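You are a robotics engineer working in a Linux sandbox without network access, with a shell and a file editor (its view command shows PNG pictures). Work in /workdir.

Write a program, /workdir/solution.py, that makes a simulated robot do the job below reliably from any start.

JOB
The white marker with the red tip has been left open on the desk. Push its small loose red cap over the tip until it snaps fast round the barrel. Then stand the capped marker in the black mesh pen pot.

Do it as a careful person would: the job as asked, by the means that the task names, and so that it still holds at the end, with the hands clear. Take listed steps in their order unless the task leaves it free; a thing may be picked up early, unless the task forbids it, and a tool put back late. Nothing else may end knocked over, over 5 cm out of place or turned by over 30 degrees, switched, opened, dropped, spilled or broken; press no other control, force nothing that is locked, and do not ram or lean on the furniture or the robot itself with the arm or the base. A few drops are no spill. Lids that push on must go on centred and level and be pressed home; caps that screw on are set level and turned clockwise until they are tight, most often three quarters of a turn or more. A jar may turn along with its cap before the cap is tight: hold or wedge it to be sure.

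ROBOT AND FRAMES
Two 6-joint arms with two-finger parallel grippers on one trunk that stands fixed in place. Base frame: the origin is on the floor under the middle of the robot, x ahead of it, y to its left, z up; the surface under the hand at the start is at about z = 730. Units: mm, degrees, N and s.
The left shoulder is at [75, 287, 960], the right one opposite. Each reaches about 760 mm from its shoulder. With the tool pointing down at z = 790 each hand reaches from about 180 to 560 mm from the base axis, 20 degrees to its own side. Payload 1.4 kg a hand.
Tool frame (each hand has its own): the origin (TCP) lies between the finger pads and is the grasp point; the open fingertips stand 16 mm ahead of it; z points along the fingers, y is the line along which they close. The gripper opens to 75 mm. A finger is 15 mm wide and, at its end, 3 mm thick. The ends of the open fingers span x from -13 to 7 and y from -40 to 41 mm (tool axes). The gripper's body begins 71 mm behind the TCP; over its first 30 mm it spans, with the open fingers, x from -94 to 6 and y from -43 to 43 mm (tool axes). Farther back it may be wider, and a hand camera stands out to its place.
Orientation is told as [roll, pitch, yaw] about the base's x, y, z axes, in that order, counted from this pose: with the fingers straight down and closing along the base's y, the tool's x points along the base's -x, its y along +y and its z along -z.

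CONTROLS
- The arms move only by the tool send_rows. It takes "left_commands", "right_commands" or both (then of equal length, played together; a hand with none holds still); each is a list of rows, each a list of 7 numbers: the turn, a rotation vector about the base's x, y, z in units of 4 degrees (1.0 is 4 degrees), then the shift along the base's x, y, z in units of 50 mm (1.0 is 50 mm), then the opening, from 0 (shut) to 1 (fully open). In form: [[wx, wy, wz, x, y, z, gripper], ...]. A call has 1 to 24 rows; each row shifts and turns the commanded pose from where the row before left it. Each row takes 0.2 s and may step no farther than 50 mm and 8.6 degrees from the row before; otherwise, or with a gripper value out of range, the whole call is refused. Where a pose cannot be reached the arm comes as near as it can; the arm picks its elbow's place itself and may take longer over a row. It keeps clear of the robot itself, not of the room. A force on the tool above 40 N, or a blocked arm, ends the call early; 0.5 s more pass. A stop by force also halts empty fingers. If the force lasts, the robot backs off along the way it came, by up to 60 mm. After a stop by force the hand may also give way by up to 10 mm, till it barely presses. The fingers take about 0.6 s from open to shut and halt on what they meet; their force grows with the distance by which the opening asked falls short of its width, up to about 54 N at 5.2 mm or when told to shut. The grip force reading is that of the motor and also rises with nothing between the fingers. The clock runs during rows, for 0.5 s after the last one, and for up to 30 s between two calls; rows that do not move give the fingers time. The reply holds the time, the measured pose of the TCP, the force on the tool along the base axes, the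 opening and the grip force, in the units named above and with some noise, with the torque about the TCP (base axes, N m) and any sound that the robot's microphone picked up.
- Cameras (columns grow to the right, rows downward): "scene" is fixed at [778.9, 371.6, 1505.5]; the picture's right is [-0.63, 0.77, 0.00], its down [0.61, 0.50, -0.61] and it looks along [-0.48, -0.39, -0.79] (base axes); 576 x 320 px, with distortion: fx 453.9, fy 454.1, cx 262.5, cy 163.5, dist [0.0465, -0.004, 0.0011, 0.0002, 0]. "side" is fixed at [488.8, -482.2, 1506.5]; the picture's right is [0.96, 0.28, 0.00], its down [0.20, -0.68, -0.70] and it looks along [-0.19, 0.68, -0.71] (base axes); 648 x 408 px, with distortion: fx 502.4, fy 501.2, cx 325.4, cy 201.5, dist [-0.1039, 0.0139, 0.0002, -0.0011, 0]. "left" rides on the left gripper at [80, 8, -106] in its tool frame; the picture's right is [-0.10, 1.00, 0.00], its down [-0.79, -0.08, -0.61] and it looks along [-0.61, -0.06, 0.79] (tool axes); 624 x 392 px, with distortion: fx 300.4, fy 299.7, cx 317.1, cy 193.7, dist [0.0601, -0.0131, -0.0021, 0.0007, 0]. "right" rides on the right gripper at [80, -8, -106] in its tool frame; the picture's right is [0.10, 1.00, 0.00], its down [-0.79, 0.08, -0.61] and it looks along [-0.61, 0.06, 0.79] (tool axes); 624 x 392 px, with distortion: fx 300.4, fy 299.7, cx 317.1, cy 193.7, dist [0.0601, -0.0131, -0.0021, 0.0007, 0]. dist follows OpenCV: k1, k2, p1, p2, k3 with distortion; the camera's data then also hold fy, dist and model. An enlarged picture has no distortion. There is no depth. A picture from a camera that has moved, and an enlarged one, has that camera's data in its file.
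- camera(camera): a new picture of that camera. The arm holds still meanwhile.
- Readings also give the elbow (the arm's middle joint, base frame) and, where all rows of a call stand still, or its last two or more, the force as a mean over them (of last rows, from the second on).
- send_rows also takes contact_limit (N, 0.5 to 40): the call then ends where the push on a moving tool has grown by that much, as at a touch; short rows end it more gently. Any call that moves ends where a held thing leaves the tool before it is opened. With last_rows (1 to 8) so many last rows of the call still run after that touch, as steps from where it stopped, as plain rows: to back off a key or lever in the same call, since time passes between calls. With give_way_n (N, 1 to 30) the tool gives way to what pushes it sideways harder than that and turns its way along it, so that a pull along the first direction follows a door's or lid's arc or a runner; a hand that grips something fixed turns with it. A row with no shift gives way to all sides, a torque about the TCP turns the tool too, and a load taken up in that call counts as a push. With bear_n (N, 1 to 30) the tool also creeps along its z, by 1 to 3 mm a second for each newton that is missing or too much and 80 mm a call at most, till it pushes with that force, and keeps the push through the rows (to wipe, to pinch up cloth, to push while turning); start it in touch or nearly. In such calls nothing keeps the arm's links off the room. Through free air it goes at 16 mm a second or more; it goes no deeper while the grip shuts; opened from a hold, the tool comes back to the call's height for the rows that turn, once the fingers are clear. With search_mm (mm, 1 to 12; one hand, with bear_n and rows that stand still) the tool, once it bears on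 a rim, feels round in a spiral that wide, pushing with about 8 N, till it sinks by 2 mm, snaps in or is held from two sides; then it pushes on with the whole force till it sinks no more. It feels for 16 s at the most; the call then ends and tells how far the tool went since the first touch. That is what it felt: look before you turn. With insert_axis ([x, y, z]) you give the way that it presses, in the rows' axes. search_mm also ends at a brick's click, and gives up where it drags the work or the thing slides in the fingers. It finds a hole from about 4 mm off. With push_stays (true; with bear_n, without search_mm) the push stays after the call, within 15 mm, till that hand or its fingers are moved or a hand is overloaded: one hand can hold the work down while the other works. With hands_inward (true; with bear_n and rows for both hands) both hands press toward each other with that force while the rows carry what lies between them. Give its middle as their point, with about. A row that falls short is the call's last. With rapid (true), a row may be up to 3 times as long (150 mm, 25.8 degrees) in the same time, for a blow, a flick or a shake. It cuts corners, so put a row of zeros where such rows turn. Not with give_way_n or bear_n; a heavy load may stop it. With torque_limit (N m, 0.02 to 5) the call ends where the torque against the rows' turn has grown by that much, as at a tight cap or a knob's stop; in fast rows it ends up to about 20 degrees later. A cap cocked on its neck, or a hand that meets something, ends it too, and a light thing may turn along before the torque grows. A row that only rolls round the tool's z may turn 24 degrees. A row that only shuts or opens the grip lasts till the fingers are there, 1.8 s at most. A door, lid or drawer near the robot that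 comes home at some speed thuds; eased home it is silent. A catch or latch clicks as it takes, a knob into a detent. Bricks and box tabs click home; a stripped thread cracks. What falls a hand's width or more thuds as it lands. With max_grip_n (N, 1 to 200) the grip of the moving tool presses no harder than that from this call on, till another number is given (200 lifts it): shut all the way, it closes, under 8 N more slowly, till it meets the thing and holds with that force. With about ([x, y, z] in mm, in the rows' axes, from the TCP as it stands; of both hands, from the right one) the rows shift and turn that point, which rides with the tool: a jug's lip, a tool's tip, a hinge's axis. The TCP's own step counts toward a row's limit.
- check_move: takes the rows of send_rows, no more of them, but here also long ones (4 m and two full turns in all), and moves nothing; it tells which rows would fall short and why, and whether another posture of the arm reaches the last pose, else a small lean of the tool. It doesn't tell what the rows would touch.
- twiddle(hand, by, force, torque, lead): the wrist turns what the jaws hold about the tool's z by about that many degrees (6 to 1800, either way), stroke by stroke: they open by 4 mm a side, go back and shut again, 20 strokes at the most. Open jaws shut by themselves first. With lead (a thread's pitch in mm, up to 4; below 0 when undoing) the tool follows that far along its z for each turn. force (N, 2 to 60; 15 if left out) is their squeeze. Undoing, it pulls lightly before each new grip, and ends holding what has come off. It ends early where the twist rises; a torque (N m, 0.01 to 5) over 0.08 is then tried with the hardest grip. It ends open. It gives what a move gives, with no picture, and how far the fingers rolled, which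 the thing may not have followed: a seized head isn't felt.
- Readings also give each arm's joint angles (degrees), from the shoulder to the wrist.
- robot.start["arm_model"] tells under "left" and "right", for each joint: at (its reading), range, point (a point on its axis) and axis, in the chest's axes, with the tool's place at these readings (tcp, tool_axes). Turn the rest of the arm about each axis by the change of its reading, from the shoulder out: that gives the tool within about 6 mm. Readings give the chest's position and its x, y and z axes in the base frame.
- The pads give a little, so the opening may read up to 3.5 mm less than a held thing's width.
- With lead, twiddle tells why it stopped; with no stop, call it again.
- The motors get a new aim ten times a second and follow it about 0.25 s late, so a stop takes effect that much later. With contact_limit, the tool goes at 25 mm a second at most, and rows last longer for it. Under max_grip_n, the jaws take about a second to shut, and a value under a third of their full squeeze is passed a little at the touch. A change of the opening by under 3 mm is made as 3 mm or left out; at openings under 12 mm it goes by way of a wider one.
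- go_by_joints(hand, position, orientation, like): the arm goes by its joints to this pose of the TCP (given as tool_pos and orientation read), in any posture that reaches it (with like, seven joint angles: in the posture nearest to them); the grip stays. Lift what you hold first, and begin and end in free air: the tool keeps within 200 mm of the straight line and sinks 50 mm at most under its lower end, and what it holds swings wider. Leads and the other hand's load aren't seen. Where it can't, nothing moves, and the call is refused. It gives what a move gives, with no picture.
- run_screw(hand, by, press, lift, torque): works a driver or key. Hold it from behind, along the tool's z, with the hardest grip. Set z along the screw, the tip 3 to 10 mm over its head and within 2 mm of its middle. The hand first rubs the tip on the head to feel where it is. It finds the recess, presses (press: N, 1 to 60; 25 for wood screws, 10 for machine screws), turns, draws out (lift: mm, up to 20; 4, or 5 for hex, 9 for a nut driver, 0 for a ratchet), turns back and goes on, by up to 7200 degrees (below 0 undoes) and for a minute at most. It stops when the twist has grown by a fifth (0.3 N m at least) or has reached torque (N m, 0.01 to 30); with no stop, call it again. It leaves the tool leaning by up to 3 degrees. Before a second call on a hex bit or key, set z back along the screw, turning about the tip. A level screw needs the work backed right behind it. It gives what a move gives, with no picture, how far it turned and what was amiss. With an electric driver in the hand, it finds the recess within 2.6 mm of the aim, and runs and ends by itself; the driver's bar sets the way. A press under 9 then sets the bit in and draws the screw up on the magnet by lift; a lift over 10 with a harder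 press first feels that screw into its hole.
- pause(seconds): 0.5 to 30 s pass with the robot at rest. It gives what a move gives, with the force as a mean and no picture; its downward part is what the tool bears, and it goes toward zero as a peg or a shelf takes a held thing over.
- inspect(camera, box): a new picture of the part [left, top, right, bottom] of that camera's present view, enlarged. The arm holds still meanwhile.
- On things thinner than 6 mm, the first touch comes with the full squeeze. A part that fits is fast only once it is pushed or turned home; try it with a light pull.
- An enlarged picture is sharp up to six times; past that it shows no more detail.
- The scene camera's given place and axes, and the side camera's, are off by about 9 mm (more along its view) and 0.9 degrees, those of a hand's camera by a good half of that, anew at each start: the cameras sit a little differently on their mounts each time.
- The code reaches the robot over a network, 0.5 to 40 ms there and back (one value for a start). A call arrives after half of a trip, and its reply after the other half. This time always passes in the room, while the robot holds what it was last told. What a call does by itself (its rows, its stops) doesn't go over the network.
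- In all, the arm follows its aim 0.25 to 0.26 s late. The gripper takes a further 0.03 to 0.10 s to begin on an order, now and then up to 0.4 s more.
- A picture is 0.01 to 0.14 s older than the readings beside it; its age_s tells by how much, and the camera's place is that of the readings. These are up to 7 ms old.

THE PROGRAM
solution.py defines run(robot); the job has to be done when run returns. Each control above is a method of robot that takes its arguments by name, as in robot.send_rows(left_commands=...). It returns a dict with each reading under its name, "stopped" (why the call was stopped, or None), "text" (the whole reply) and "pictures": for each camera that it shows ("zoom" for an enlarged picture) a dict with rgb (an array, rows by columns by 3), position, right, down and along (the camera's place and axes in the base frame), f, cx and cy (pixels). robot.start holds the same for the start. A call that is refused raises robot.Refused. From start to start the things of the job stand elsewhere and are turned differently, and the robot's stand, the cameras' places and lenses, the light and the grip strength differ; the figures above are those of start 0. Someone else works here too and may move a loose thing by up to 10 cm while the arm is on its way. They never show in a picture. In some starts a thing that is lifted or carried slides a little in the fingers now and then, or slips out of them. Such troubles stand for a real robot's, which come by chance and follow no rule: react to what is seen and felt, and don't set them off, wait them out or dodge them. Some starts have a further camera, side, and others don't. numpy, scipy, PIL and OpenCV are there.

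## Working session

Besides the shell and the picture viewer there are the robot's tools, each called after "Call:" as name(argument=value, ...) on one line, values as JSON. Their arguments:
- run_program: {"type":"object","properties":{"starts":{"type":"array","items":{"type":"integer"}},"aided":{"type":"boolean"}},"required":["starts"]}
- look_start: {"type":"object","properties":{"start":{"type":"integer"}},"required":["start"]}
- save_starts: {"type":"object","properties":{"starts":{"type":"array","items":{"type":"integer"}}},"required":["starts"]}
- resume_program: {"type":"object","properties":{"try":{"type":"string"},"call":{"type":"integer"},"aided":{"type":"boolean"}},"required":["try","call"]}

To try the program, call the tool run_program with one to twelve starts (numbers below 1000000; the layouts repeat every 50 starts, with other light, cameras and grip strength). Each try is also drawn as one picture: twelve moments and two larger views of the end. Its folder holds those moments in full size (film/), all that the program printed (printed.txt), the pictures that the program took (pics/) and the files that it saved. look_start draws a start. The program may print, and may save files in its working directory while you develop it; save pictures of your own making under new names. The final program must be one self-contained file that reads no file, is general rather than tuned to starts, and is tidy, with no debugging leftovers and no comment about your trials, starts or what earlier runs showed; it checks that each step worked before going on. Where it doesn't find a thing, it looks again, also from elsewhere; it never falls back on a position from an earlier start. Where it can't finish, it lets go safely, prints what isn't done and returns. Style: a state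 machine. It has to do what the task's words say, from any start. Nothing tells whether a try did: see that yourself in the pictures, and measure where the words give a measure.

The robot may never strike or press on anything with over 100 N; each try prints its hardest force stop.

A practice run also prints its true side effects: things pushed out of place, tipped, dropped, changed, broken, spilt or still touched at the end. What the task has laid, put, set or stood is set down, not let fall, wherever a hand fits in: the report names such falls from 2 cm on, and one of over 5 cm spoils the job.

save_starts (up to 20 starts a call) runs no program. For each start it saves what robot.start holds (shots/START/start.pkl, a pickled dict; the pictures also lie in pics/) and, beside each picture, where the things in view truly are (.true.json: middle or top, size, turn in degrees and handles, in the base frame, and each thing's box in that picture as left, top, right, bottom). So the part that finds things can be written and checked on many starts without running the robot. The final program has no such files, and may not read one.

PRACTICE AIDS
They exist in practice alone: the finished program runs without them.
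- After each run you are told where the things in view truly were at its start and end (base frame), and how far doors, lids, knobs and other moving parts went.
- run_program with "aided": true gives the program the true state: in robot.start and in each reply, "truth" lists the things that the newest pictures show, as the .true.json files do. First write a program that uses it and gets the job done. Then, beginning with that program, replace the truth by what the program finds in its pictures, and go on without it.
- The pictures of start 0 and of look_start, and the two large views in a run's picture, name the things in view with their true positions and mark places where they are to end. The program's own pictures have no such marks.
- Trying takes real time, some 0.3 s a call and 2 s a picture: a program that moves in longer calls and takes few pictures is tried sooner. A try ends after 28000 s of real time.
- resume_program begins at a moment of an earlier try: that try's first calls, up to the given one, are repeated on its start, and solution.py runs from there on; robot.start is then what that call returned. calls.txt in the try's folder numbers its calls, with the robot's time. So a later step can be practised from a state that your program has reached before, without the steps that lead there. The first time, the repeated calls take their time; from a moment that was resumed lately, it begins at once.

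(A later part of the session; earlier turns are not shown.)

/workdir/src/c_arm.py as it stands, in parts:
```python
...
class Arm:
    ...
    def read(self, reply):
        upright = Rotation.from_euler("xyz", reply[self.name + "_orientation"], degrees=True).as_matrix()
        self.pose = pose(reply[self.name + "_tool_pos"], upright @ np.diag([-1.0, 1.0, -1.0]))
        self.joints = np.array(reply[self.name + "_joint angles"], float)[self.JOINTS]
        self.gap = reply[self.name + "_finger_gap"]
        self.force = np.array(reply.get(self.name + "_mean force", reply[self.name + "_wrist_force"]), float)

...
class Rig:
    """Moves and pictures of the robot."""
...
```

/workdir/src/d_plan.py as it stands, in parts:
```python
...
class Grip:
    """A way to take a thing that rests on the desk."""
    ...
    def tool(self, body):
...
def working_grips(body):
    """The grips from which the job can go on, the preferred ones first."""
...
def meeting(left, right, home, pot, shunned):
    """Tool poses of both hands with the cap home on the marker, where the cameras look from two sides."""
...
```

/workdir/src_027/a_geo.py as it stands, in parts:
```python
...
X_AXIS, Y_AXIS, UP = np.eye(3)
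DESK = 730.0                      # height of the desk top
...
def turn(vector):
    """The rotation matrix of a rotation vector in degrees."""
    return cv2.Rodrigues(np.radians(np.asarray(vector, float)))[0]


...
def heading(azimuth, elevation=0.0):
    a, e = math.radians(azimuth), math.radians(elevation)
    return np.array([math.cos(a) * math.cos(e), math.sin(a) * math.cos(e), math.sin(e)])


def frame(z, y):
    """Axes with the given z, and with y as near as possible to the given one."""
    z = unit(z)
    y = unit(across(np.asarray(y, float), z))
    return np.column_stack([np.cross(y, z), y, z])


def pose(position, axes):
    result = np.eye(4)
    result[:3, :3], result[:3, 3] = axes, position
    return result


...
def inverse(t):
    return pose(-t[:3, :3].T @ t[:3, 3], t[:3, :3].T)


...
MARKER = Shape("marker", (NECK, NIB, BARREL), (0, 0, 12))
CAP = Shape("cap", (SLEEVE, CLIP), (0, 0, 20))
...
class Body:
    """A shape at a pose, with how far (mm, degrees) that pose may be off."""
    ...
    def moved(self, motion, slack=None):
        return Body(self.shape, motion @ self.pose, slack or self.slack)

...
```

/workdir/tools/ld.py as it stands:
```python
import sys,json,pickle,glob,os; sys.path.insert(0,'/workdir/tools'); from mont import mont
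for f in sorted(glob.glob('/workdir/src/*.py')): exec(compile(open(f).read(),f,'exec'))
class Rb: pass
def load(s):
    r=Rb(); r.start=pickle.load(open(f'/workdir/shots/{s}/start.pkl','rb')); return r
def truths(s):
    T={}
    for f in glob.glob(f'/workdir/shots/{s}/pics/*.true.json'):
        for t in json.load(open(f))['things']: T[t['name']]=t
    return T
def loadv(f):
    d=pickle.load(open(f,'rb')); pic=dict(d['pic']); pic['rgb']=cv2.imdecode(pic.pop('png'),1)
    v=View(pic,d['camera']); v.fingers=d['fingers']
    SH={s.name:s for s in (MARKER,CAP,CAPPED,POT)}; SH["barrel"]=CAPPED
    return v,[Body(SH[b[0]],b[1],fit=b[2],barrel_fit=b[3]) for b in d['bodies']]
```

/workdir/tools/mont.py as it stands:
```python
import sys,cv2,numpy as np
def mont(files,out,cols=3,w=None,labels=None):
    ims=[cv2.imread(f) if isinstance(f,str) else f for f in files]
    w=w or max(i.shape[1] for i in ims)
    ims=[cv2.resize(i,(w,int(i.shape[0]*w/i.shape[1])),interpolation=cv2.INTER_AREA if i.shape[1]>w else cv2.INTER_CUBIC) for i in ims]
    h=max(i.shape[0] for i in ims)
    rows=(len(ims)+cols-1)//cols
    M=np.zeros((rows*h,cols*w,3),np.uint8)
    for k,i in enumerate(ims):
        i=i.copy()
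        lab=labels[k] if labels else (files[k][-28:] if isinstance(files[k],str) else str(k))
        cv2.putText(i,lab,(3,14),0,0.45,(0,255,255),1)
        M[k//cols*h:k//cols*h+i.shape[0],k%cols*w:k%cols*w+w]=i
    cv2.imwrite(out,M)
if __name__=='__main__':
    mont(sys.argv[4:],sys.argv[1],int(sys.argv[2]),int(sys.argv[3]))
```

Call:
run_program(starts=[39,40,41,42,43,44,45,46,47,48], aided=true)

```text
start 39: the program ran to its end; ended at 273 s after 239 calls; force stops 0; side effects: none; picture: runs/029_start39/film.png
truly, at the start (base frame, mm): marker middle [367.0, 29.0, 739.0], turned -90.0 degrees; pen pot middle [643.0, 79.0, 779.0], turned 83.0 degrees; marker cap middle [450.0, -132.0, 750.0], turned -90.0 degrees; ink pad lid middle [360.0, 290.0, 742.0], turned to -0.0 degrees (shut 0.0, open 170.0); ink pad middle [364.0, 290.0, 735.0], turned -90.0 degrees; headphones middle [400.0, -370.0, 767.0], turned -70.0 degrees; dial middle [550.0, -70.0, 778.0], turned to 0.0 degrees (shut 0.0, open 355.0); kitchen timer middle [550.0, -70.0, 747.0], turned -90.0 degrees; pencil middle [580.0, -250.0, 734.0], turned -80.0 degrees; eraser middle [560.0, -330.0, 736.0], turned -65.0 degrees; desk bell middle [340.0, 510.0, 761.0], turned -90.0 degrees
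truly, at the end (base frame, mm): marker middle [642.0, 73.0, 797.0], turned 7.0 degrees; pen pot middle [643.0, 79.0, 779.0], turned 83.0 degrees; marker cap middle [644.0, 73.0, 849.0], turned 17.0 degrees; dial middle [550.0, -70.0, 778.0], turned to 0.0 degrees (shut 0.0, open 355.0); kitchen timer middle [550.0, -70.0, 747.0], turned -90.0 degrees; pencil middle [580.0, -250.0, 734.0], turned -80.0 degrees; headphones middle [400.0, -370.0, 767.0], turned -70.0 degrees; eraser middle [560.0, -330.0, 736.0], turned -65.0 degrees; ink pad lid middle [360.0, 290.0, 742.0], turned to -0.0 degrees (shut 0.0, open 170.0); ink pad middle [364.0, 290.0, 735.0], turned -90.0 degrees; stapler arm middle [761.0, -10.0, 771.0], turned to -0.0 degrees (shut 0.0, open 9.0); stapler middle [760.0, -10.0, 746.0], turned -10.0 degrees; hole punch lever middle [780.0, -191.0, 788.0], turned to -0.0 degrees (shut 0.0, open 16.0); rubber stamp middle [750.0, 230.0, 769.0], turned 0.0 degrees; hole punch middle [790.0, -190.0, 749.0], turned -85.0 degrees; calculator middle [670.0, -400.0, 740.0], turned -98.0 degrees
truly, parts that move: ink pad lid turns from 0 (shut) to 170 (open) degrees: -0 at the start, -0 to -0 on the way, -0 at the end; dial turns from 0 (shut) to 355 (open) degrees: 0 at the start, 0 to 0 on the way, 0 at the end; hole punch lever turns from 0 (shut) to 16 (open) degrees: -0 at the start, -0 to -0 on the way, -0 at the end; stapler arm turns from 0 (shut) to 9 (open) degrees: -0 at the start, -0 to -0 on the way, -0 at the end
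Done: the capped marker stands in the pot.

start 40: the program ran to its end; ended at 181 s after 153 calls; force stops 0; side effects: none; picture: runs/029_start40/film.png
truly, at the start (base frame, mm): marker middle [366.0, -21.0, 739.0], turned -90.0 degrees; pen pot middle [535.0, 163.0, 779.0], turned -103.0 degrees; ink pad lid middle [360.0, 240.0, 742.0], turned to -0.0 degrees (shut 0.0, open 170.0); ink pad middle [364.0, 240.0, 735.0], turned -90.0 degrees; marker cap middle [450.0, -182.0, 750.0], turned -90.0 degrees; dial middle [550.0, -120.0, 778.0], turned to 0.0 degrees (shut 0.0, open 355.0); kitchen timer middle [550.0, -120.0, 747.0], turned -90.0 degrees; headphones middle [400.0, -420.0, 767.0], turned -70.0 degrees
truly, at the end (base frame, mm): marker middle [532.0, 154.0, 797.0], turned 62.0 degrees; pen pot middle [535.0, 163.0, 779.0], turned -103.0 degrees; marker cap middle [532.0, 152.0, 849.0], turned -71.0 degrees; ink pad lid middle [360.0, 240.0, 742.0], turned to -0.0 degrees (shut 0.0, open 170.0); ink pad middle [364.0, 240.0, 735.0], turned -90.0 degrees; dial middle [550.0, -120.0, 778.0], turned to 0.0 degrees (shut 0.0, open 355.0); kitchen timer middle [550.0, -120.0, 747.0], turned -90.0 degrees; desk bell middle [340.0, 460.0, 761.0], turned -90.0 degrees; rubber stamp middle [750.0, 180.0, 769.0], turned 0.0 degrees; stapler arm middle [761.0, -60.0, 771.0], turned to -0.0 degrees (shut 0.0, open 9.0)
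truly, parts that move: ink pad lid turns from 0 (shut) to 170 (open) degrees: -0 at the start, -0 to -0 on the way, -0 at the end; dial turns from 0 (shut) to 355 (open) degrees: 0 at the start, 0 to 0 on the way, 0 at the end; hole punch lever turns from 0 (shut) to 16 (open) degrees: -0 at the start, -0 to -0 on the way, -0 at the end; stapler arm turns from 0 (shut) to 9 (open) degrees: -0 at the start, -0 to -0 on the way, -0 at the end
Done: the capped marker stands in the pot.

start 41: the program ran to its end; ended at 213 s after 184 calls; force stops 0; side effects: none; picture: runs/029_start41/film.png
truly, at the start (base frame, mm): marker middle [366.0, -21.0, 739.0], turned -90.0 degrees; pen pot middle [477.0, 80.0, 779.0], turned 146.0 degrees; marker cap middle [450.0, -182.0, 750.0], turned -90.0 degrees; ink pad lid middle [360.0, 240.0, 742.0], turned to -0.0 degrees (shut 0.0, open 170.0); ink pad middle [364.0, 240.0, 735.0], turned -90.0 degrees; dial middle [550.0, -120.0, 778.0], turned to 0.0 degrees (shut 0.0, open 355.0); kitchen timer middle [550.0, -120.0, 747.0], turned -90.0 degrees; headphones middle [400.0, -420.0, 767.0], turned -70.0 degrees; pencil middle [580.0, -300.0, 734.0], turned -80.0 degrees
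truly, at the end (base frame, mm): marker middle [481.0, 80.0, 797.0], turned 60.0 degrees; pen pot middle [477.0, 80.0, 779.0], turned 146.0 degrees; marker cap middle [481.0, 79.0, 849.0], turned -72.0 degrees; dial middle [550.0, -120.0, 778.0], turned to 0.0 degrees (shut 0.0, open 355.0); ink pad lid middle [360.0, 240.0, 742.0], turned to -0.0 degrees (shut 0.0, open 170.0); ink pad middle [364.0, 240.0, 735.0], turned -90.0 degrees; kitchen timer middle [550.0, -120.0, 747.0], turned -90.0 degrees; headphones middle [400.0, -420.0, 767.0], turned -70.0 degrees; pencil middle [580.0, -300.0, 734.0], turned -80.0 degrees; eraser middle [560.0, -380.0, 736.0], turned -65.0 degrees
truly, parts that move: ink pad lid turns from 0 (shut) to 170 (open) degrees: -0 at the start, -0 to -0 on the way, -0 at the end; dial turns from 0 (shut) to 355 (open) degrees: 0 at the start, 0 to 0 on the way, 0 at the end; hole punch lever turns from 0 (shut) to 16 (open) degrees: -0 at the start, -0 to -0 on the way, -0 at the end; stapler arm turns from 0 (shut) to 9 (open) degrees: -0 at the start, -0 to -0 on the way, -0 at the end
Done: the capped marker stands in the pot.

start 42: the program ran to its end; ended at 256 s after 226 calls; force stops 0; side effects: none; picture: runs/029_start42/film.png
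truly, at the start (base frame, mm): marker middle [417.0, 29.0, 739.0], turned -90.0 degrees; pen pot middle [557.0, 83.0, 779.0], turned -87.0 degrees; desk bell middle [390.0, 510.0, 761.0], turned -90.0 degrees; marker cap middle [500.0, -132.0, 750.0], turned -90.0 degrees; ink pad lid middle [410.0, 290.0, 742.0], turned to -0.0 degrees (shut 0.0, open 170.0); ink pad middle [414.0, 290.0, 735.0], turned -90.0 degrees; headphones middle [450.0, -370.0, 767.0], turned -70.0 degrees; dial middle [600.0, -70.0, 778.0], turned to 0.0 degrees (shut 0.0, open 355.0); kitchen timer middle [600.0, -70.0, 747.0], turned -90.0 degrees; pencil middle [630.0, -250.0, 734.0], turned -80.0 degrees
truly, at the end (base frame, mm): marker middle [560.0, 85.0, 797.0], turned 76.0 degrees; pen pot middle [557.0, 83.0, 779.0], turned -87.0 degrees; marker cap middle [561.0, 84.0, 849.0], turned -84.0 degrees; dial middle [600.0, -70.0, 778.0], turned to 0.0 degrees (shut 0.0, open 355.0); kitchen timer middle [600.0, -70.0, 747.0], turned -90.0 degrees; pencil middle [630.0, -250.0, 734.0], turned -80.0 degrees; headphones middle [450.0, -370.0, 767.0], turned -70.0 degrees; eraser middle [610.0, -330.0, 736.0], turned -65.0 degrees; ink pad lid middle [410.0, 290.0, 742.0], turned to -0.0 degrees (shut 0.0, open 170.0); ink pad middle [414.0, 290.0, 735.0], turned -90.0 degrees; hole punch lever middle [830.0, -191.0, 788.0], turned to -0.0 degrees (shut 0.0, open 16.0); stapler arm middle [811.0, -10.0, 771.0], turned to -0.0 degrees (shut 0.0, open 9.0); calculator middle [720.0, -400.0, 740.0], turned -98.0 degrees; stapler middle [810.0, -10.0, 746.0], turned -10.0 degrees; hole punch middle [840.0, -190.0, 749.0], turned -85.0 degrees
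truly, parts that move: ink pad lid turns from 0 (shut) to 170 (open) degrees: -0 at the start, -0 to -0 on the way, -0 at the end; dial turns from 0 (shut) to 355 (open) degrees: 0 at the start, 0 to 0 on the way, 0 at the end; hole punch lever turns from 0 (shut) to 16 (open) degrees: -0 at the start, -0 to -0 on the way, -0 at the end; stapler arm turns from 0 (shut) to 9 (open) degrees: -0 at the start, -0 to -0 on the way, -0 at the end
Done: the capped marker stands in the pot.

start 43: the program ran to its end; ended at 185 s after 154 calls; force stops 0; side effects: none; picture: runs/029_start43/film.png
truly, at the start (base frame, mm): marker middle [367.0, 29.0, 739.0], turned -90.0 degrees; pen pot middle [695.0, 147.0, 779.0], turned -93.0 degrees; ink pad lid middle [360.0, 290.0, 742.0], turned to -0.0 degrees (shut 0.0, open 170.0); ink pad middle [364.0, 290.0, 735.0], turned -90.0 degrees; marker cap middle [450.0, -132.0, 750.0], turned -90.0 degrees; dial middle [550.0, -70.0, 778.0], turned to 0.0 degrees (shut 0.0, open 355.0); kitchen timer middle [550.0, -70.0, 747.0], turned -90.0 degrees; headphones middle [400.0, -370.0, 767.0], turned -70.0 degrees
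truly, at the end (base frame, mm): marker middle [697.0, 151.0, 797.0], turned 70.0 degrees; pen pot middle [695.0, 147.0, 779.0], turned -93.0 degrees; marker cap middle [698.0, 150.0, 849.0], turned -56.0 degrees; dial middle [550.0, -70.0, 778.0], turned to 0.0 degrees (shut 0.0, open 355.0); kitchen timer middle [550.0, -70.0, 747.0], turned -90.0 degrees; stapler arm middle [761.0, -10.0, 771.0], turned to -0.0 degrees (shut 0.0, open 9.0); pencil middle [580.0, -250.0, 734.0], turned -80.0 degrees; rubber stamp middle [750.0, 230.0, 769.0], turned 0.0 degrees; ink pad lid middle [360.0, 290.0, 742.0], turned to -0.0 degrees (shut 0.0, open 170.0); ink pad middle [364.0, 290.0, 735.0], turned -90.0 degrees; stapler middle [760.0, -10.0, 746.0], turned -10.0 degrees; eraser middle [560.0, -330.0, 736.0], turned -65.0 degrees; headphones middle [400.0, -370.0, 767.0], turned -70.0 degrees; hole punch lever middle [780.0, -191.0, 788.0], turned to -0.0 degrees (shut 0.0, open 16.0); hole punch middle [790.0, -190.0, 749.0], turned -85.0 degrees; calculator middle [670.0, -400.0, 740.0], turned -98.0 degrees
truly, parts that move: ink pad lid turns from 0 (shut) to 170 (open) degrees: -0 at the start, -0 to -0 on the way, -0 at the end; dial turns from 0 (shut) to 355 (open) degrees: 0 at the start, 0 to 0 on the way, 0 at the end; hole punch lever turns from 0 (shut) to 16 (open) degrees: -0 at the start, -0 to -0 on the way, -0 at the end; stapler arm turns from 0 (shut) to 9 (open) degrees: -0 at the start, -0 to -0 on the way, -0 at the end
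Done: the capped marker stands in the pot.

start 44: the program ran to its end; ended at 237 s after 212 calls; force stops 0; side effects: none; picture: runs/029_start44/film.png
truly, at the start (base frame, mm): marker middle [366.0, 29.0, 739.0], turned -90.0 degrees; pen pot middle [506.0, 142.0, 779.0], turned -95.0 degrees; ink pad lid middle [360.0, 290.0, 742.0], turned to -0.0 degrees (shut 0.0, open 170.0); ink pad middle [364.0, 290.0, 735.0], turned -90.0 degrees; marker cap middle [450.0, -132.0, 750.0], turned -90.0 degrees; dial middle [550.0, -70.0, 778.0], turned to 0.0 degrees (shut 0.0, open 355.0); kitchen timer middle [550.0, -70.0, 747.0], turned -90.0 degrees; headphones middle [400.0, -370.0, 767.0], turned -70.0 degrees
truly, at the end (base frame, mm): marker middle [513.0, 159.0, 797.0], turned 25.0 degrees; pen pot middle [506.0, 142.0, 779.0], turned -95.0 degrees; dial middle [550.0, -70.0, 778.0], turned to 0.0 degrees (shut 0.0, open 355.0); marker cap middle [512.0, 158.0, 849.0], turned -127.0 degrees; kitchen timer middle [550.0, -70.0, 747.0], turned -90.0 degrees; ink pad lid middle [360.0, 290.0, 742.0], turned to -0.0 degrees (shut 0.0, open 170.0); ink pad middle [364.0, 290.0, 735.0], turned -90.0 degrees; pencil middle [580.0, -250.0, 734.0], turned -80.0 degrees; eraser middle [560.0, -330.0, 736.0], turned -65.0 degrees; headphones middle [400.0, -370.0, 767.0], turned -70.0 degrees; stapler arm middle [761.0, -10.0, 771.0], turned to -0.0 degrees (shut 0.0, open 9.0); hole punch lever middle [780.0, -191.0, 788.0], turned to -0.0 degrees (shut 0.0, open 16.0); stapler middle [760.0, -10.0, 746.0], turned -10.0 degrees; hole punch middle [790.0, -190.0, 749.0], turned -85.0 degrees; calculator middle [670.0, -400.0, 740.0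], turned -98.0 degrees
truly, parts that move: ink pad lid turns from 0 (shut) to 170 (open) degrees: -0 at the start, -0 to -0 on the way, -0 at the end; dial turns from 0 (shut) to 355 (open) degrees: 0 at the start, 0 to 0 on the way, 0 at the end; hole punch lever turns from 0 (shut) to 16 (open) degrees: -0 at the start, -0 to -0 on the way, -0 at the end; stapler arm turns from 0 (shut) to 9 (open) degrees: -0 at the start, -0 to -0 on the way, -0 at the end
Done: the capped marker stands in the pot.

start 45: the program ran to its end; ended at 164 s after 137 calls; force stops 0; side effects: none; picture: runs/029_start45/film.png
truly, at the start (base frame, mm): marker middle [367.0, 29.0, 739.0], turned -90.0 degrees; pen pot middle [589.0, 115.0, 779.0], turned 162.0 degrees; marker cap middle [450.0, -132.0, 750.0], turned -90.0 degrees; dial middle [550.0, -70.0, 778.0], turned to 0.0 degrees (shut 0.0, open 355.0); headphones middle [400.0, -370.0, 767.0], turned -70.0 degrees; ink pad lid middle [360.0, 290.0, 742.0], turned to -0.0 degrees (shut 0.0, open 170.0); ink pad middle [364.0, 290.0, 735.0], turned -90.0 degrees; kitchen timer middle [550.0, -70.0, 747.0], turned -90.0 degrees; pencil middle [580.0, -250.0, 734.0], turned -80.0 degrees; eraser middle [560.0, -330.0, 736.0], turned -65.0 degrees
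truly, at the end (base frame, mm): marker middle [595.0, 116.0, 797.0], turned 80.0 degrees; pen pot middle [589.0, 115.0, 779.0], turned 162.0 degrees; dial middle [550.0, -70.0, 778.0], turned to 0.0 degrees (shut 0.0, open 355.0); kitchen timer middle [550.0, -70.0, 747.0], turned -90.0 degrees; marker cap middle [596.0, 115.0, 849.0], turned -60.0 degrees; pencil middle [580.0, -250.0, 734.0], turned -80.0 degrees; ink pad lid middle [360.0, 290.0, 742.0], turned to -0.0 degrees (shut 0.0, open 170.0); ink pad middle [364.0, 290.0, 735.0], turned -90.0 degrees; eraser middle [560.0, -330.0, 736.0], turned -65.0 degrees; stapler arm middle [761.0, -10.0, 771.0], turned to -0.0 degrees (shut 0.0, open 9.0); hole punch lever middle [780.0, -191.0, 788.0], turned to -0.0 degrees (shut 0.0, open 16.0); stapler middle [760.0, -10.0, 746.0], turned -10.0 degrees; headphones middle [400.0, -370.0, 767.0], turned -70.0 degrees; hole punch middle [790.0, -190.0, 749.0], turned -85.0 degrees; calculator middle [670.0, -400.0, 740.0], turned -98.0 degrees; rubber stamp middle [750.0, 230.0, 769.0], turned 0.0 degrees
truly, parts that move: dial turns from 0 (shut) to 355 (open) degrees: 0 at the start, 0 to 0 on the way, 0 at the end; ink pad lid turns from 0 (shut) to 170 (open) degrees: -0 at the start, -0 to -0 on the way, -0 at the end; hole punch lever turns from 0 (shut) to 16 (open) degrees: -0 at the start, -0 to -0 on the way, -0 at the end; stapler arm turns from 0 (shut) to 9 (open) degrees: -0 at the start, -0 to -0 on the way, -0 at the end
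Done: the capped marker stands in the pot.

start 46: the program ran to its end; ended at 177 s after 151 calls; force stops 0; side effects: none; picture: runs/029_start46/film.png
truly, at the start (base frame, mm): marker middle [417.0, 29.0, 739.0], turned -90.0 degrees; pen pot middle [524.0, 152.0, 779.0], turned -78.0 degrees; marker cap middle [500.0, -132.0, 750.0], turned -90.0 degrees; headphones middle [450.0, -370.0, 767.0], turned -70.0 degrees; ink pad lid middle [410.0, 290.0, 742.0], turned to -0.0 degrees (shut 0.0, open 170.0); ink pad middle [414.0, 290.0, 735.0], turned -90.0 degrees; dial middle [600.0, -70.0, 778.0], turned to 0.0 degrees (shut 0.0, open 355.0); kitchen timer middle [600.0, -70.0, 747.0], turned -90.0 degrees; pencil middle [630.0, -250.0, 734.0], turned -80.0 degrees
truly, at the end (base frame, mm): marker middle [533.0, 161.0, 797.0], turned -16.0 degrees; pen pot middle [524.0, 152.0, 779.0], turned -78.0 degrees; marker cap middle [534.0, 162.0, 849.0], turned 29.0 degrees; ink pad lid middle [410.0, 290.0, 742.0], turned to -0.0 degrees (shut 0.0, open 170.0); ink pad middle [414.0, 290.0, 735.0], turned -90.0 degrees; dial middle [600.0, -70.0, 778.0], turned to 0.0 degrees (shut 0.0, open 355.0); headphones middle [450.0, -370.0, 767.0], turned -70.0 degrees; kitchen timer middle [600.0, -70.0, 747.0], turned -90.0 degrees; eraser middle [610.0, -330.0, 736.0], turned -65.0 degrees; pencil middle [630.0, -250.0, 734.0], turned -80.0 degrees
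truly, parts that move: ink pad lid turns from 0 (shut) to 170 (open) degrees: -0 at the start, -0 to -0 on the way, -0 at the end; dial turns from 0 (shut) to 355 (open) degrees: 0 at the start, 0 to 0 on the way, 0 at the end; hole punch lever turns from 0 (shut) to 16 (open) degrees: -0 at the start, -0 to -0 on the way, -0 at the end; stapler arm turns from 0 (shut) to 9 (open) degrees: -0 at the start, -0 to -0 on the way, -0 at the end; top desk drawer slides from 0 (shut) to 525 (open) mm: 0 at the start, 0 to 0 on the way, 0 at the end
Done: the capped marker stands in the pot.

start 47: the program ran to its end; ended at 199 s after 178 calls; force stops 0; side effects: none; picture: runs/029_start47/film.png
truly, at the start (base frame, mm): marker middle [367.0, 79.0, 739.0], turned -90.0 degrees; pen pot middle [626.0, 210.0, 779.0], turned 106.0 degrees; ink pad lid middle [360.0, 340.0, 742.0], turned to -0.0 degrees (shut 0.0, open 170.0); ink pad middle [364.0, 340.0, 735.0], turned -90.0 degrees; marker cap middle [450.0, -82.0, 750.0], turned -90.0 degrees; headphones middle [400.0, -320.0, 767.0], turned -70.0 degrees; dial middle [550.0, -20.0, 778.0], turned to 0.0 degrees (shut 0.0, open 355.0); kitchen timer middle [550.0, -20.0, 747.0], turned -90.0 degrees; desk bell middle [340.0, 560.0, 761.0], turned -90.0 degrees; pencil middle [580.0, -200.0, 734.0], turned -80.0 degrees
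truly, at the end (base frame, mm): marker middle [626.0, 207.0, 797.0], turned -138.0 degrees; pen pot middle [626.0, 210.0, 779.0], turned 106.0 degrees; dial middle [550.0, -20.0, 778.0], turned to 0.0 degrees (shut 0.0, open 355.0); marker cap middle [627.0, 208.0, 849.0], turned 41.0 degrees; kitchen timer middle [550.0, -20.0, 747.0], turned -90.0 degrees; pencil middle [580.0, -200.0, 734.0], turned -80.0 degrees; ink pad lid middle [360.0, 340.0, 742.0], turned to -0.0 degrees (shut 0.0, open 170.0); ink pad middle [364.0, 340.0, 735.0], turned -90.0 degrees; eraser middle [560.0, -280.0, 736.0], turned -65.0 degrees; stapler arm middle [761.0, 40.0, 771.0], turned to -0.0 degrees (shut 0.0, open 9.0); headphones middle [400.0, -320.0, 767.0], turned -70.0 degrees; hole punch lever middle [780.0, -141.0, 788.0], turned to -0.0 degrees (shut 0.0, open 16.0); rubber stamp middle [750.0, 280.0, 769.0], turned 0.0 degrees; stapler middle [760.0, 40.0, 746.0], turned -10.0 degrees; hole punch middle [790.0, -140.0, 749.0], turned -85.0 degrees; calculator middle [670.0, -350.0, 740.0], turned -98.0 degrees
truly, parts that move: ink pad lid turns from 0 (shut) to 170 (open) degrees: -0 at the start, -0 to -0 on the way, -0 at the end; dial turns from 0 (shut) to 355 (open) degrees: 0 at the start, 0 to 0 on the way, 0 at the end; hole punch lever turns from 0 (shut) to 16 (open) degrees: -0 at the start, -0 to -0 on the way, -0 at the end; stapler arm turns from 0 (shut) to 9 (open) degrees: -0 at the start, -0 to -0 on the way, -0 at the end
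Done: the capped marker stands in the pot.

start 48: the program ran to its end; ended at 168 s after 152 calls; force stops 0; side effects: none; picture: runs/029_start48/film.png
truly, at the start (base frame, mm): marker middle [316.0, -21.0, 739.0], turned -90.0 degrees; pen pot middle [660.0, 88.0, 779.0], turned 72.0 degrees; marker cap middle [400.0, -182.0, 750.0], turned -90.0 degrees; ink pad lid middle [310.0, 240.0, 742.0], turned to -0.0 degrees (shut 0.0, open 170.0); ink pad middle [314.0, 240.0, 735.0], turned -90.0 degrees; dial middle [500.0, -120.0, 778.0], turned to 0.0 degrees (shut 0.0, open 355.0); kitchen timer middle [500.0, -120.0, 747.0], turned -90.0 degrees; headphones middle [350.0, -420.0, 767.0], turned -70.0 degrees; pencil middle [530.0, -300.0, 734.0], turned -80.0 degrees; eraser middle [510.0, -380.0, 736.0], turned -65.0 degrees; desk bell middle [290.0, 460.0, 761.0], turned -90.0 degrees
truly, at the end (base frame, mm): marker middle [367.0, 126.0, 739.0], turned 114.0 degrees; pen pot middle [660.0, 88.0, 779.0], turned 72.0 degrees; dial middle [500.0, -120.0, 778.0], turned to 0.0 degrees (shut 0.0, open 355.0); marker cap middle [319.0, 107.0, 738.0], turned 114.0 degrees; kitchen timer middle [500.0, -120.0, 747.0], turned -90.0 degrees; ink pad lid middle [310.0, 240.0, 742.0], turned to -0.0 degrees (shut 0.0, open 170.0); ink pad middle [314.0, 240.0, 735.0], turned -90.0 degrees; pencil middle [530.0, -300.0, 734.0], turned -80.0 degrees; stapler arm middle [711.0, -60.0, 771.0], turned to -0.0 degrees (shut 0.0, open 9.0); hole punch lever middle [730.0, -241.0, 788.0], turned to -0.0 degrees (shut 0.0, open 16.0); eraser middle [510.0, -380.0, 736.0], turned -65.0 degrees; rubber stamp middle [700.0, 180.0, 769.0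], turned 0.0 degrees; stapler middle [710.0, -60.0, 746.0], turned -10.0 degrees; hole punch middle [740.0, -240.0, 749.0], turned -85.0 degrees; headphones middle [350.0, -420.0, 767.0], turned -70.0 degrees; calculator middle [620.0, -450.0, 740.0], turned -98.0 degrees
truly, parts that move: ink pad lid turns from 0 (shut) to 170 (open) degrees: -0 at the start, -0 to -0 on the way, -0 at the end; dial turns from 0 (shut) to 355 (open) degrees: 0 at the start, 0 to 0 on the way, 0 at the end; hole punch lever turns from 0 (shut) to 16 (open) degrees: -0 at the start, -0 to -0 on the way, -0 at the end; stapler arm turns from 0 (shut) to 9 (open) degrees: -0 at the start, -0 to -0 on the way, -0 at the end
Done: the capped marker stands in the pot.
```

```bash
cd /workdir && python3 tools/rep.py 10 | cut -c1-200; sed -n '/take_capped/,$p' runs/029_start48/log.txt | cut -c1-200; python3 tools/mont.py viz/m.png 2 520 $(ls runs/029_start48/*_inpot.jpg)
```

```text
029_start39 | Done | sight [0.76, 0.88] joint [0.86, 0.86] snap 10.0 pot 0.72 0.86 0.89 0.81 [[-1, -5, 132], [2, -6, 19]] over 0.88/0 | left 0.91 [  4.  -6. 116.] 2
     line_up STOP stopped in row 10 (left hand): the held thing left the tool; the commanded pose is now the measured one
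     line_up SETBACK the marker slipped out of the fingers
     take_marker held marker 1.0 0.12 moved [ -3.1   0.2 -10.3] 32.4 in tool [14.   0.3  6.9] [ 0.85 -0.   -0.53]
     take_marker SETBACK the marker slid in the fingers
     take_capped STOP stopped in row 8 (left hand): the held thing left the tool; the commanded pose is now the measured one
     take_capped SETBACK the capped marker slipped out of the fingers
029_start40 | Done | sight [0.91, 0.91] joint [0.91, 0.95, 0.95, 0.98] snap 13.0 pot 0.86 0.8 0.85 0.81 [[9, -17, 136], [-4, -6, 134], [2, -7, 19]] over 0.99/-16 1.0/-1 | left 1.0 [  1.  -8. 116.] 3
029_start41 | Done | sight [0.85, 0.87] joint [0.95, 0.95, 0.96, 0.92] snap 10.0 pot 0.91 0.88 0.9 0.83 [[-6, 1, 130], [1, 0, 19]] over 0.89/4 | left 0.92 [ 11.  -0. 115.] 7
     take_marker held marker 0.88 0.59 moved [-5.8  0.2 -6.4] 31.5 in tool [12.5  0.2  8.9] [ 0.75 -0.01 -0.66]
     take_marker SETBACK the marker slid in the fingers
     turn_round SHORT 24 [ -3.   6. -23.] [46.7 42.6 77.2 58.8 97.6 66.4]
029_start42 | Done | sight [0.06, 0.68] joint [0.87, 0.91] snap 10.0 pot 0.82 0.9 0.86 0.78 [[-7, 2, 134], [0, 0, 19]] over 1.0/5 | left 0.93 [  8.   3. 116.] 3
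     take_marker SETBACK the marker is no longer where it was seen
     line_up SETBACK the parts would not go together as the hands held them
029_start43 | Done | sight [0.58, 0.89] joint [0.84, 0.84] snap 10.0 pot 0.93 0.83 0.9 0.83 [[-2, 4, 137], [3, 3, 19]] over 0.98/7 | left 0.98 [  7.   5. 116.] 3
     line_up SETBACK the tip was not seen in front of the cap
029_start44 | Done | sight [0.03, 0.58] joint [0.93, 0.91, 0.91] snap 10.0 pot 0.78 0.89 0.89 0.82 [[-8, 16, 135], [4, 14, 137], [5, 13, 19]] over 0.79/10 0.81/0 | left 0.91 [ 11.  19. 116.] 5
     take_marker SETBACK the marker is no longer where it was seen
     take_marker held marker 0.98 0.29 moved [ -4.9   0.6 -12.3] 36.0 in tool [11.6  0.4  4.6] [ 0.81  0.01 -0.58]
     take_marker SETBACK the marker slid in the fingers
     line_up SETBACK the tip was not seen in front of the cap
029_start45 | Done | sight [0.86, 0.94] joint [0.84, 0.83] snap 10.0 pot 0.9 0.89 0.88 0.81 [[-12, 5, 135], [-1, 1, 131], [3, 0, 19]] over 0.99/13 1.0/0 | left 0.91 [ 14.   2. 115.] 8
029_start46 | Done | sight [0.87, 0.88] joint [0.81, 0.82, 0.84, 0.75] snap 13.0 pot 0.8 0.92 0.87 0.83 [[-8, 14, 140], [0, 10, 137], [5, 8, 19]] over 0.94/9 0.97/2 | left 0.93 [ 13.  10. 116.] 3
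029_start47 | Done | sight [0.0, 0.84] joint [0.82, 0.94] snap 10.0 pot 0.88 0.91 0.86 0.81 [[-5, -3, 131], [-1, -2, 19]] over 0.94/1 | left 0.94 [  5.  -2. 116.] 2
     take_marker SETBACK the marker is no longer where it was seen
     take_capped STOP stopped in row 7 (left hand): the held thing left the tool; the commanded pose is now the measured one
     take_capped SETBACK the capped marker slipped out of the fingers
029_start48 | Done | sight [0.88, 0.91] joint [0.92, 0.95] snap 10.0 pot 0.88 0.86 0.83  over | left 0.32 [-25. -23.  98.] 31 ; right 0.62 [ 16.   3. 140.] 7
     take_capped STOP stopped in row 10 (left hand): the held thing left the tool; the commanded pose is now the measured one
     take_capped TEXT ['heard: thud']
     take_capped SETBACK the capped marker slipped out of the fingers
     carry_to_pot STOP stopped in row 11 (left hand): the held thing left the tool; the commanded pose is now the measured one
     carry_to_pot TEXT ['heard: thud']
     carry_to_pot SETBACK the capped marker slipped out of the fingers
== take_capped 107.5
grip 1.0 (array([-0.77, -0.64, -0.  ]), -20)
sight capped marker 0.94 0.73 moved [-5.8  3.4 -3.6] 0.3 in tool [-20.2   5.2 144.7] [-0.94  0.01 -0.34]
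sight capped marker 0.95 0.68 moved [0.5 0.5 4. ] 0.2 in tool [ 3.9  3.6 74.7] [-0.94 -0.   -0.34]
sight capped marker 0.95 0.62 moved [-0.6  0.6  1. ] 1.5 in tool [16.4  1.2 35. ] [-0.95 -0.   -0.32]
sight capped marker 0.96 0.68 moved [ 0.  -0.4  0.4] 0.4 in tool [20.8  0.2 22.6] [-0.94  0.01 -0.35]
gap 20.4 50.2 miss [0.1 0.6 1.4] 0.4 F [-0.2   0.    1.54]
STOP stopped in row 10 (left hand): the held thing left the tool; the commanded pose is now the measured one
TEXT ['heard: thud']
SETBACK the capped marker slipped out of the fingers
== recover 131.0
== choose 133.6
== take_capped 133.6
recognise capped marker [343.  35. 744.] ['0.94/0.00', '1.00/0.50', '0.24/0.02', '1.00/0.50'] [0.79 0.62 0.01]
grip 1.0 (array([-0.79, -0.62, -0.01]), -20)
sight capped marker 0.88 0.49 moved [-0.2  1.4  1.8] 0.6 in tool [-19.5   5.3 129.5] [-0.94  0.01 -0.34]
sight capped marker 0.99 0.53 moved [ 0.8  0.9 -1. ] 0.9 in tool [-2.7  7.1 87.1] [-0.94  0.   -0.34]
sight capped marker 0.99 0.0 moved [-1.1 -0.1  1.4] 0.3 in tool [17.4 -3.1 33.4] [-0.94  0.   -0.34]
sight capped marker 0.99 0.02 moved [ 0.2  0.3 -0.1] 0.1 in tool [20.1 -0.8 22.5] [-0.94 -0.   -0.35]
gap 18.1 49.9 miss [-0.6 -0.3  0.7] 0.3 F [-2.22  1.55  2.33]
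== choose 152.5
== carry_to_pot 152.5
held capped marker 0.86 0.82 moved [ 0.7 -0.2 -0.5] 1.3 in tool [23.2 -0.4 17.7] [-0.95  0.01 -0.32]
STOP stopped in row 11 (left hand): the held thing left the tool; the commanded pose is now the measured one
TEXT ['heard: thud']
SETBACK the capped marker slipped out of the fingers
== recover 161.0
== choose 163.1
== check_pot 163.1
pot left 0.88 [670.  82. 730.] 0.86 [665.  82. 734.] [-0.03 -0.02  1.  ]
in pot left 0.32 [-25. -23.  98.] 31
pot right 0.88 [665.  72. 712.] 0.83 [660.  70. 716.] [ 0.04 -0.01  1.  ]
in pot right 0.62 [ 16.   3. 140.] 7
```

View /workdir/viz/m.png

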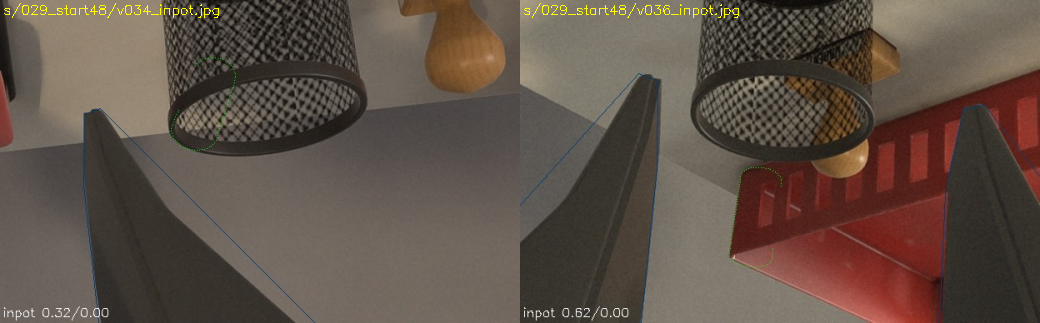

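```bash
cd /workdir && grep -h "^in pot" runs/02[1-9]*/log.txt | awk '{print $3,$4}' | sort | uniq -c | sort -k3 -n | head -8;  sed -n '/take_marker/,/slide_on/p' runs/029_start42/log.txt | grep -v "^  single\|^bring" | cut -c1-200 | head -32; for s in 43 44; do grep -B4 -A8 "tip was not" runs/029_start$s/log.txt | grep "^meeting\|^sight"| cut -c1-200; done; for s in 43 44; do python3 - <<EOF
import pickle,glob
for f in sorted(glob.glob('/workdir/runs/029_start$s/v*_sight.pkl')):
    d=pickle.load(open(f,'rb'))
    if 0.4<d['bodies'][0][2]<0.7: print(f.replace('pkl','jpg'))
EOF
done > /tmp/l; python3 tools/mont.py viz/m.png 2 624 $(cat /tmp/l)
```

```text
      1 left 0.32
      1 right 0.62
      1 left 0.86
      1 left 0.87
      2 left 0.88
      1 left 0.89
      6 left 0.91
      1 left 0.92
== take_marker 26.5
grip 1.0 (array([-0.95, -0.26, -0.18]), 0)
sight marker 0.94 0.61 moved [-16.9  -9.8  -0. ] 13.3 in tool [ 15.5 -10.2 135.9] [ 0.97  0.22 -0.04]
sight marker 0.06 0.07 moved [16.4  4.3  8.5] 6.2 in tool [-6.1  7.3 63.6] [1.   0.02 0.1 ]
SETBACK the marker is no longer where it was seen
== recover 37.1
== choose 40.2
== take_marker 40.2
recognise marker [430.  25. 744.] ['1.00/0.72', '0.46/0.02', '0.28/0.03', '0.21/0.16'] [-1.   -0.03  0.01]
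grip 1.0 (array([-1.  , -0.03,  0.01]), 30)
sight marker 1.0 0.64 moved [ 0.2 -2.   1.3] 0.4 in tool [ 10.1   0.1 146. ] [ 0.87 -0.01 -0.5 ]
sight marker 0.96 0.59 moved [-0.1  1.5  1.3] 0.8 in tool [23.8  1.7 73.8] [ 0.85 -0.   -0.52]
sight marker 0.97 0.6 moved [0.1 0.4 0.1] 0.6 in tool [19.5  0.2 25.4] [ 0.86  0.   -0.51]
sight marker 0.94 0.71 moved [-0.3  0.3  0.8] 0.1 in tool [12.8 -0.3  8. ] [ 0.87  0.   -0.5 ]
sight marker 0.93 0.77 moved [ 0.1 -0.4  0.2] 0.0 in tool [14.1 -0.9 10.9] [ 0.87  0.   -0.5 ]
gap 16.9 60.1 miss [1.3 1.  0.1] 0.3 F [-2.83  1.93  1.32]
held marker 0.93 0.69 moved [ 0.8  0.1 -0.4] 0.6 in tool [14.7  0.2  4.9] [ 0.86 -0.01 -0.51]
== choose 61.6
== line_up 61.6
meeting 0.0 [489. -24. 900.] None
held marker 0.93 0.66 moved [ 0.1  0.  -0.2] 0.2 in tool [14.8  0.2  4.8] [ 0.86 -0.01 -0.51]
laying 1.0
laid [-1.6  1.7  0.3] [-2.9  1.   2.8]
laid [ 0.9  0.7 -0.9] [ 0.1 -0.5  3.5]
SETBACK the parts would not go together as the hands held them
== recover 88.9
== choose 90.3
== take_cap 90.3
grip 1.0 (array([ 0.02, -1.  ,  0.  ]), 20)
sight cap 1.0 0.0 moved [-2.   0.9 -1. ] 1.1 in tool [ 21.8   6.7 157.2] [-0.36 -0.02 -0.93]
sight cap 1.0 0.0 moved [0.4 0.3 0.4] 0.4 in tool [28.1  0.7 96.7] [-0.35 -0.02 -0.93]
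sight cap 1.0 0.0 moved [ 0.2 -0.7  1.1] 0.6 in tool [16.5 -0.7 46.6] [-0.33  0.   -0.94]
meeting 0.99 [423.  20. 880.] (array([-0.22, -0.84,  0.5 ]), array([20., 41., 82., 57., 60., 94.]), array([ 28.,  21., 133., -35.,  68.,  64.]), 49)
sight marker 0.58 0.62 moved [-2.   4.7 14.2] 4.0 in tool [34.4 14.8 93.4] [-0.33 -0.06 -0.94]
meeting 0.78 [423.  20. 880.] (array([-0.84, -0.22,  0.5 ]), array([15., 44., 97., 17., 30., 60.]), array([ 56.,  25., 136., -53., 139.,  37.]), 49)
sight marker 0.98 0.48 moved [-6.1 10.7 11.5] 4.9 in tool [26.9 15.5 89.9] [-0.29 -0.06 -0.95]
meeting 0.93 [424.  28. 880.] (array([-0.22, -0.84,  0.5 ]), array([19., 46., 74., 66., 60., 91.]), array([ 28.,  21., 132., -33.,  69.,  65.]), 50)
sight marker 0.58 0.55 moved [-11.1   0.8  12.2] 1.9 in tool [41.7 11.  89.1] [-0.38  0.01 -0.93]
meeting 0.99 [434. -27. 900.] (array([-0.5 , -0.5 ,  0.71]), array([21., 49., 75., 48., 41., 80.]), array([ 35.,   5., 132., -10., 101.,  65.]), 50)
sight marker 0.85 0.54 moved [-6.9  9.7  7.1] 4.2 in tool [41.1 11.9 93. ] [-0.28 -0.04 -0.96]
```

View /workdir/viz/m.png

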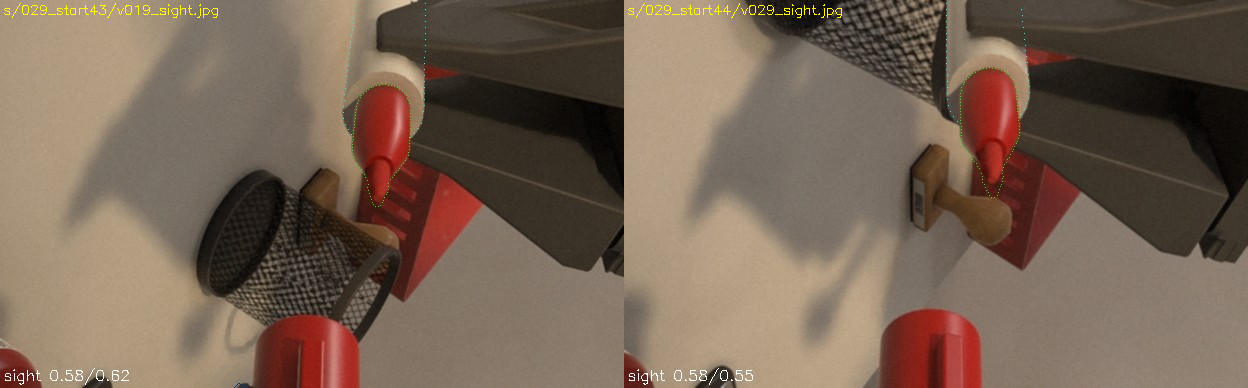

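```bash
cd /workdir && cat > tools/t25.py <<'EOF'
exec(open('/workdir/tools/ld.py').read())
import time
N=[]
note=lambda *a:N.append(a)
rig=Rig(load(0)); L,R=rig.left,rig.right
part=int(sys.argv[1])
for s in ([42,3],[9,17])[part]:
    T=truths(s); m=np.array(T['marker']['centre']); c=np.array(T['marker cap']['centre']); pot=np.array(T['pen pot']['centre']); pot[2]=DESK
    ax=heading(180); mk=Body(MARKER,pose(m+ax*30.8,frame(ax,UP)))
    cp=Body(CAP,pose(c-UP*20,turn(UP*-90)))
    R.load=cp.moved(inverse(working_grips(cp)[0].tool(cp)))
    out=[]
    for lean in (-30,-20,-10,0,10,15,20,25,30):
        L.load=mk.moved(inverse(Grip(-15.5,ax,lean).tool(mk))); t=time.time(); meeting(L,R,m[:2],pot,[]); out.append((lean,N[-1][1],round(time.time()-t)))
    print(s,out)
EOF
python3 tools/t25.py 0 & python3 tools/t25.py 1; wait
```

```text
9 [(-30, 1.0, 0), (-20, 0.79, 0), (-10, 1.0, 1), (0, 1.0, 1), (10, 0.88, 1), (15, 0.68, 2), (20, 0.13, 2), (25, 0.0, 2), (30, 0.0, 2)]
17 [(-30, 1.0, 0), (-20, 1.0, 1), (-10, 1.0, 1), (0, 1.0, 1), (10, 0.8, 1), (15, 0.68, 2), (20, 0.13, 2), (25, 0.0, 2), (30, 0.0, 2)]
42 [(-30, 0.95, 0), (-20, 0.82, 1), (-10, 1.0, 1), (0, 1.0, 1), (10, 0.86, 1), (15, 0.64, 2), (20, 0.13, 2), (25, 0.0, 2), (30, 0.0, 2)]
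3 [(-30, 0.92, 0), (-20, 0.98, 1), (-10, 0.91, 1), (0, 0.78, 1), (10, 0.74, 2), (15, 0.67, 1), (20, 0.13, 2), (25, 0.0, 2), (30, 0.0, 2)]
```

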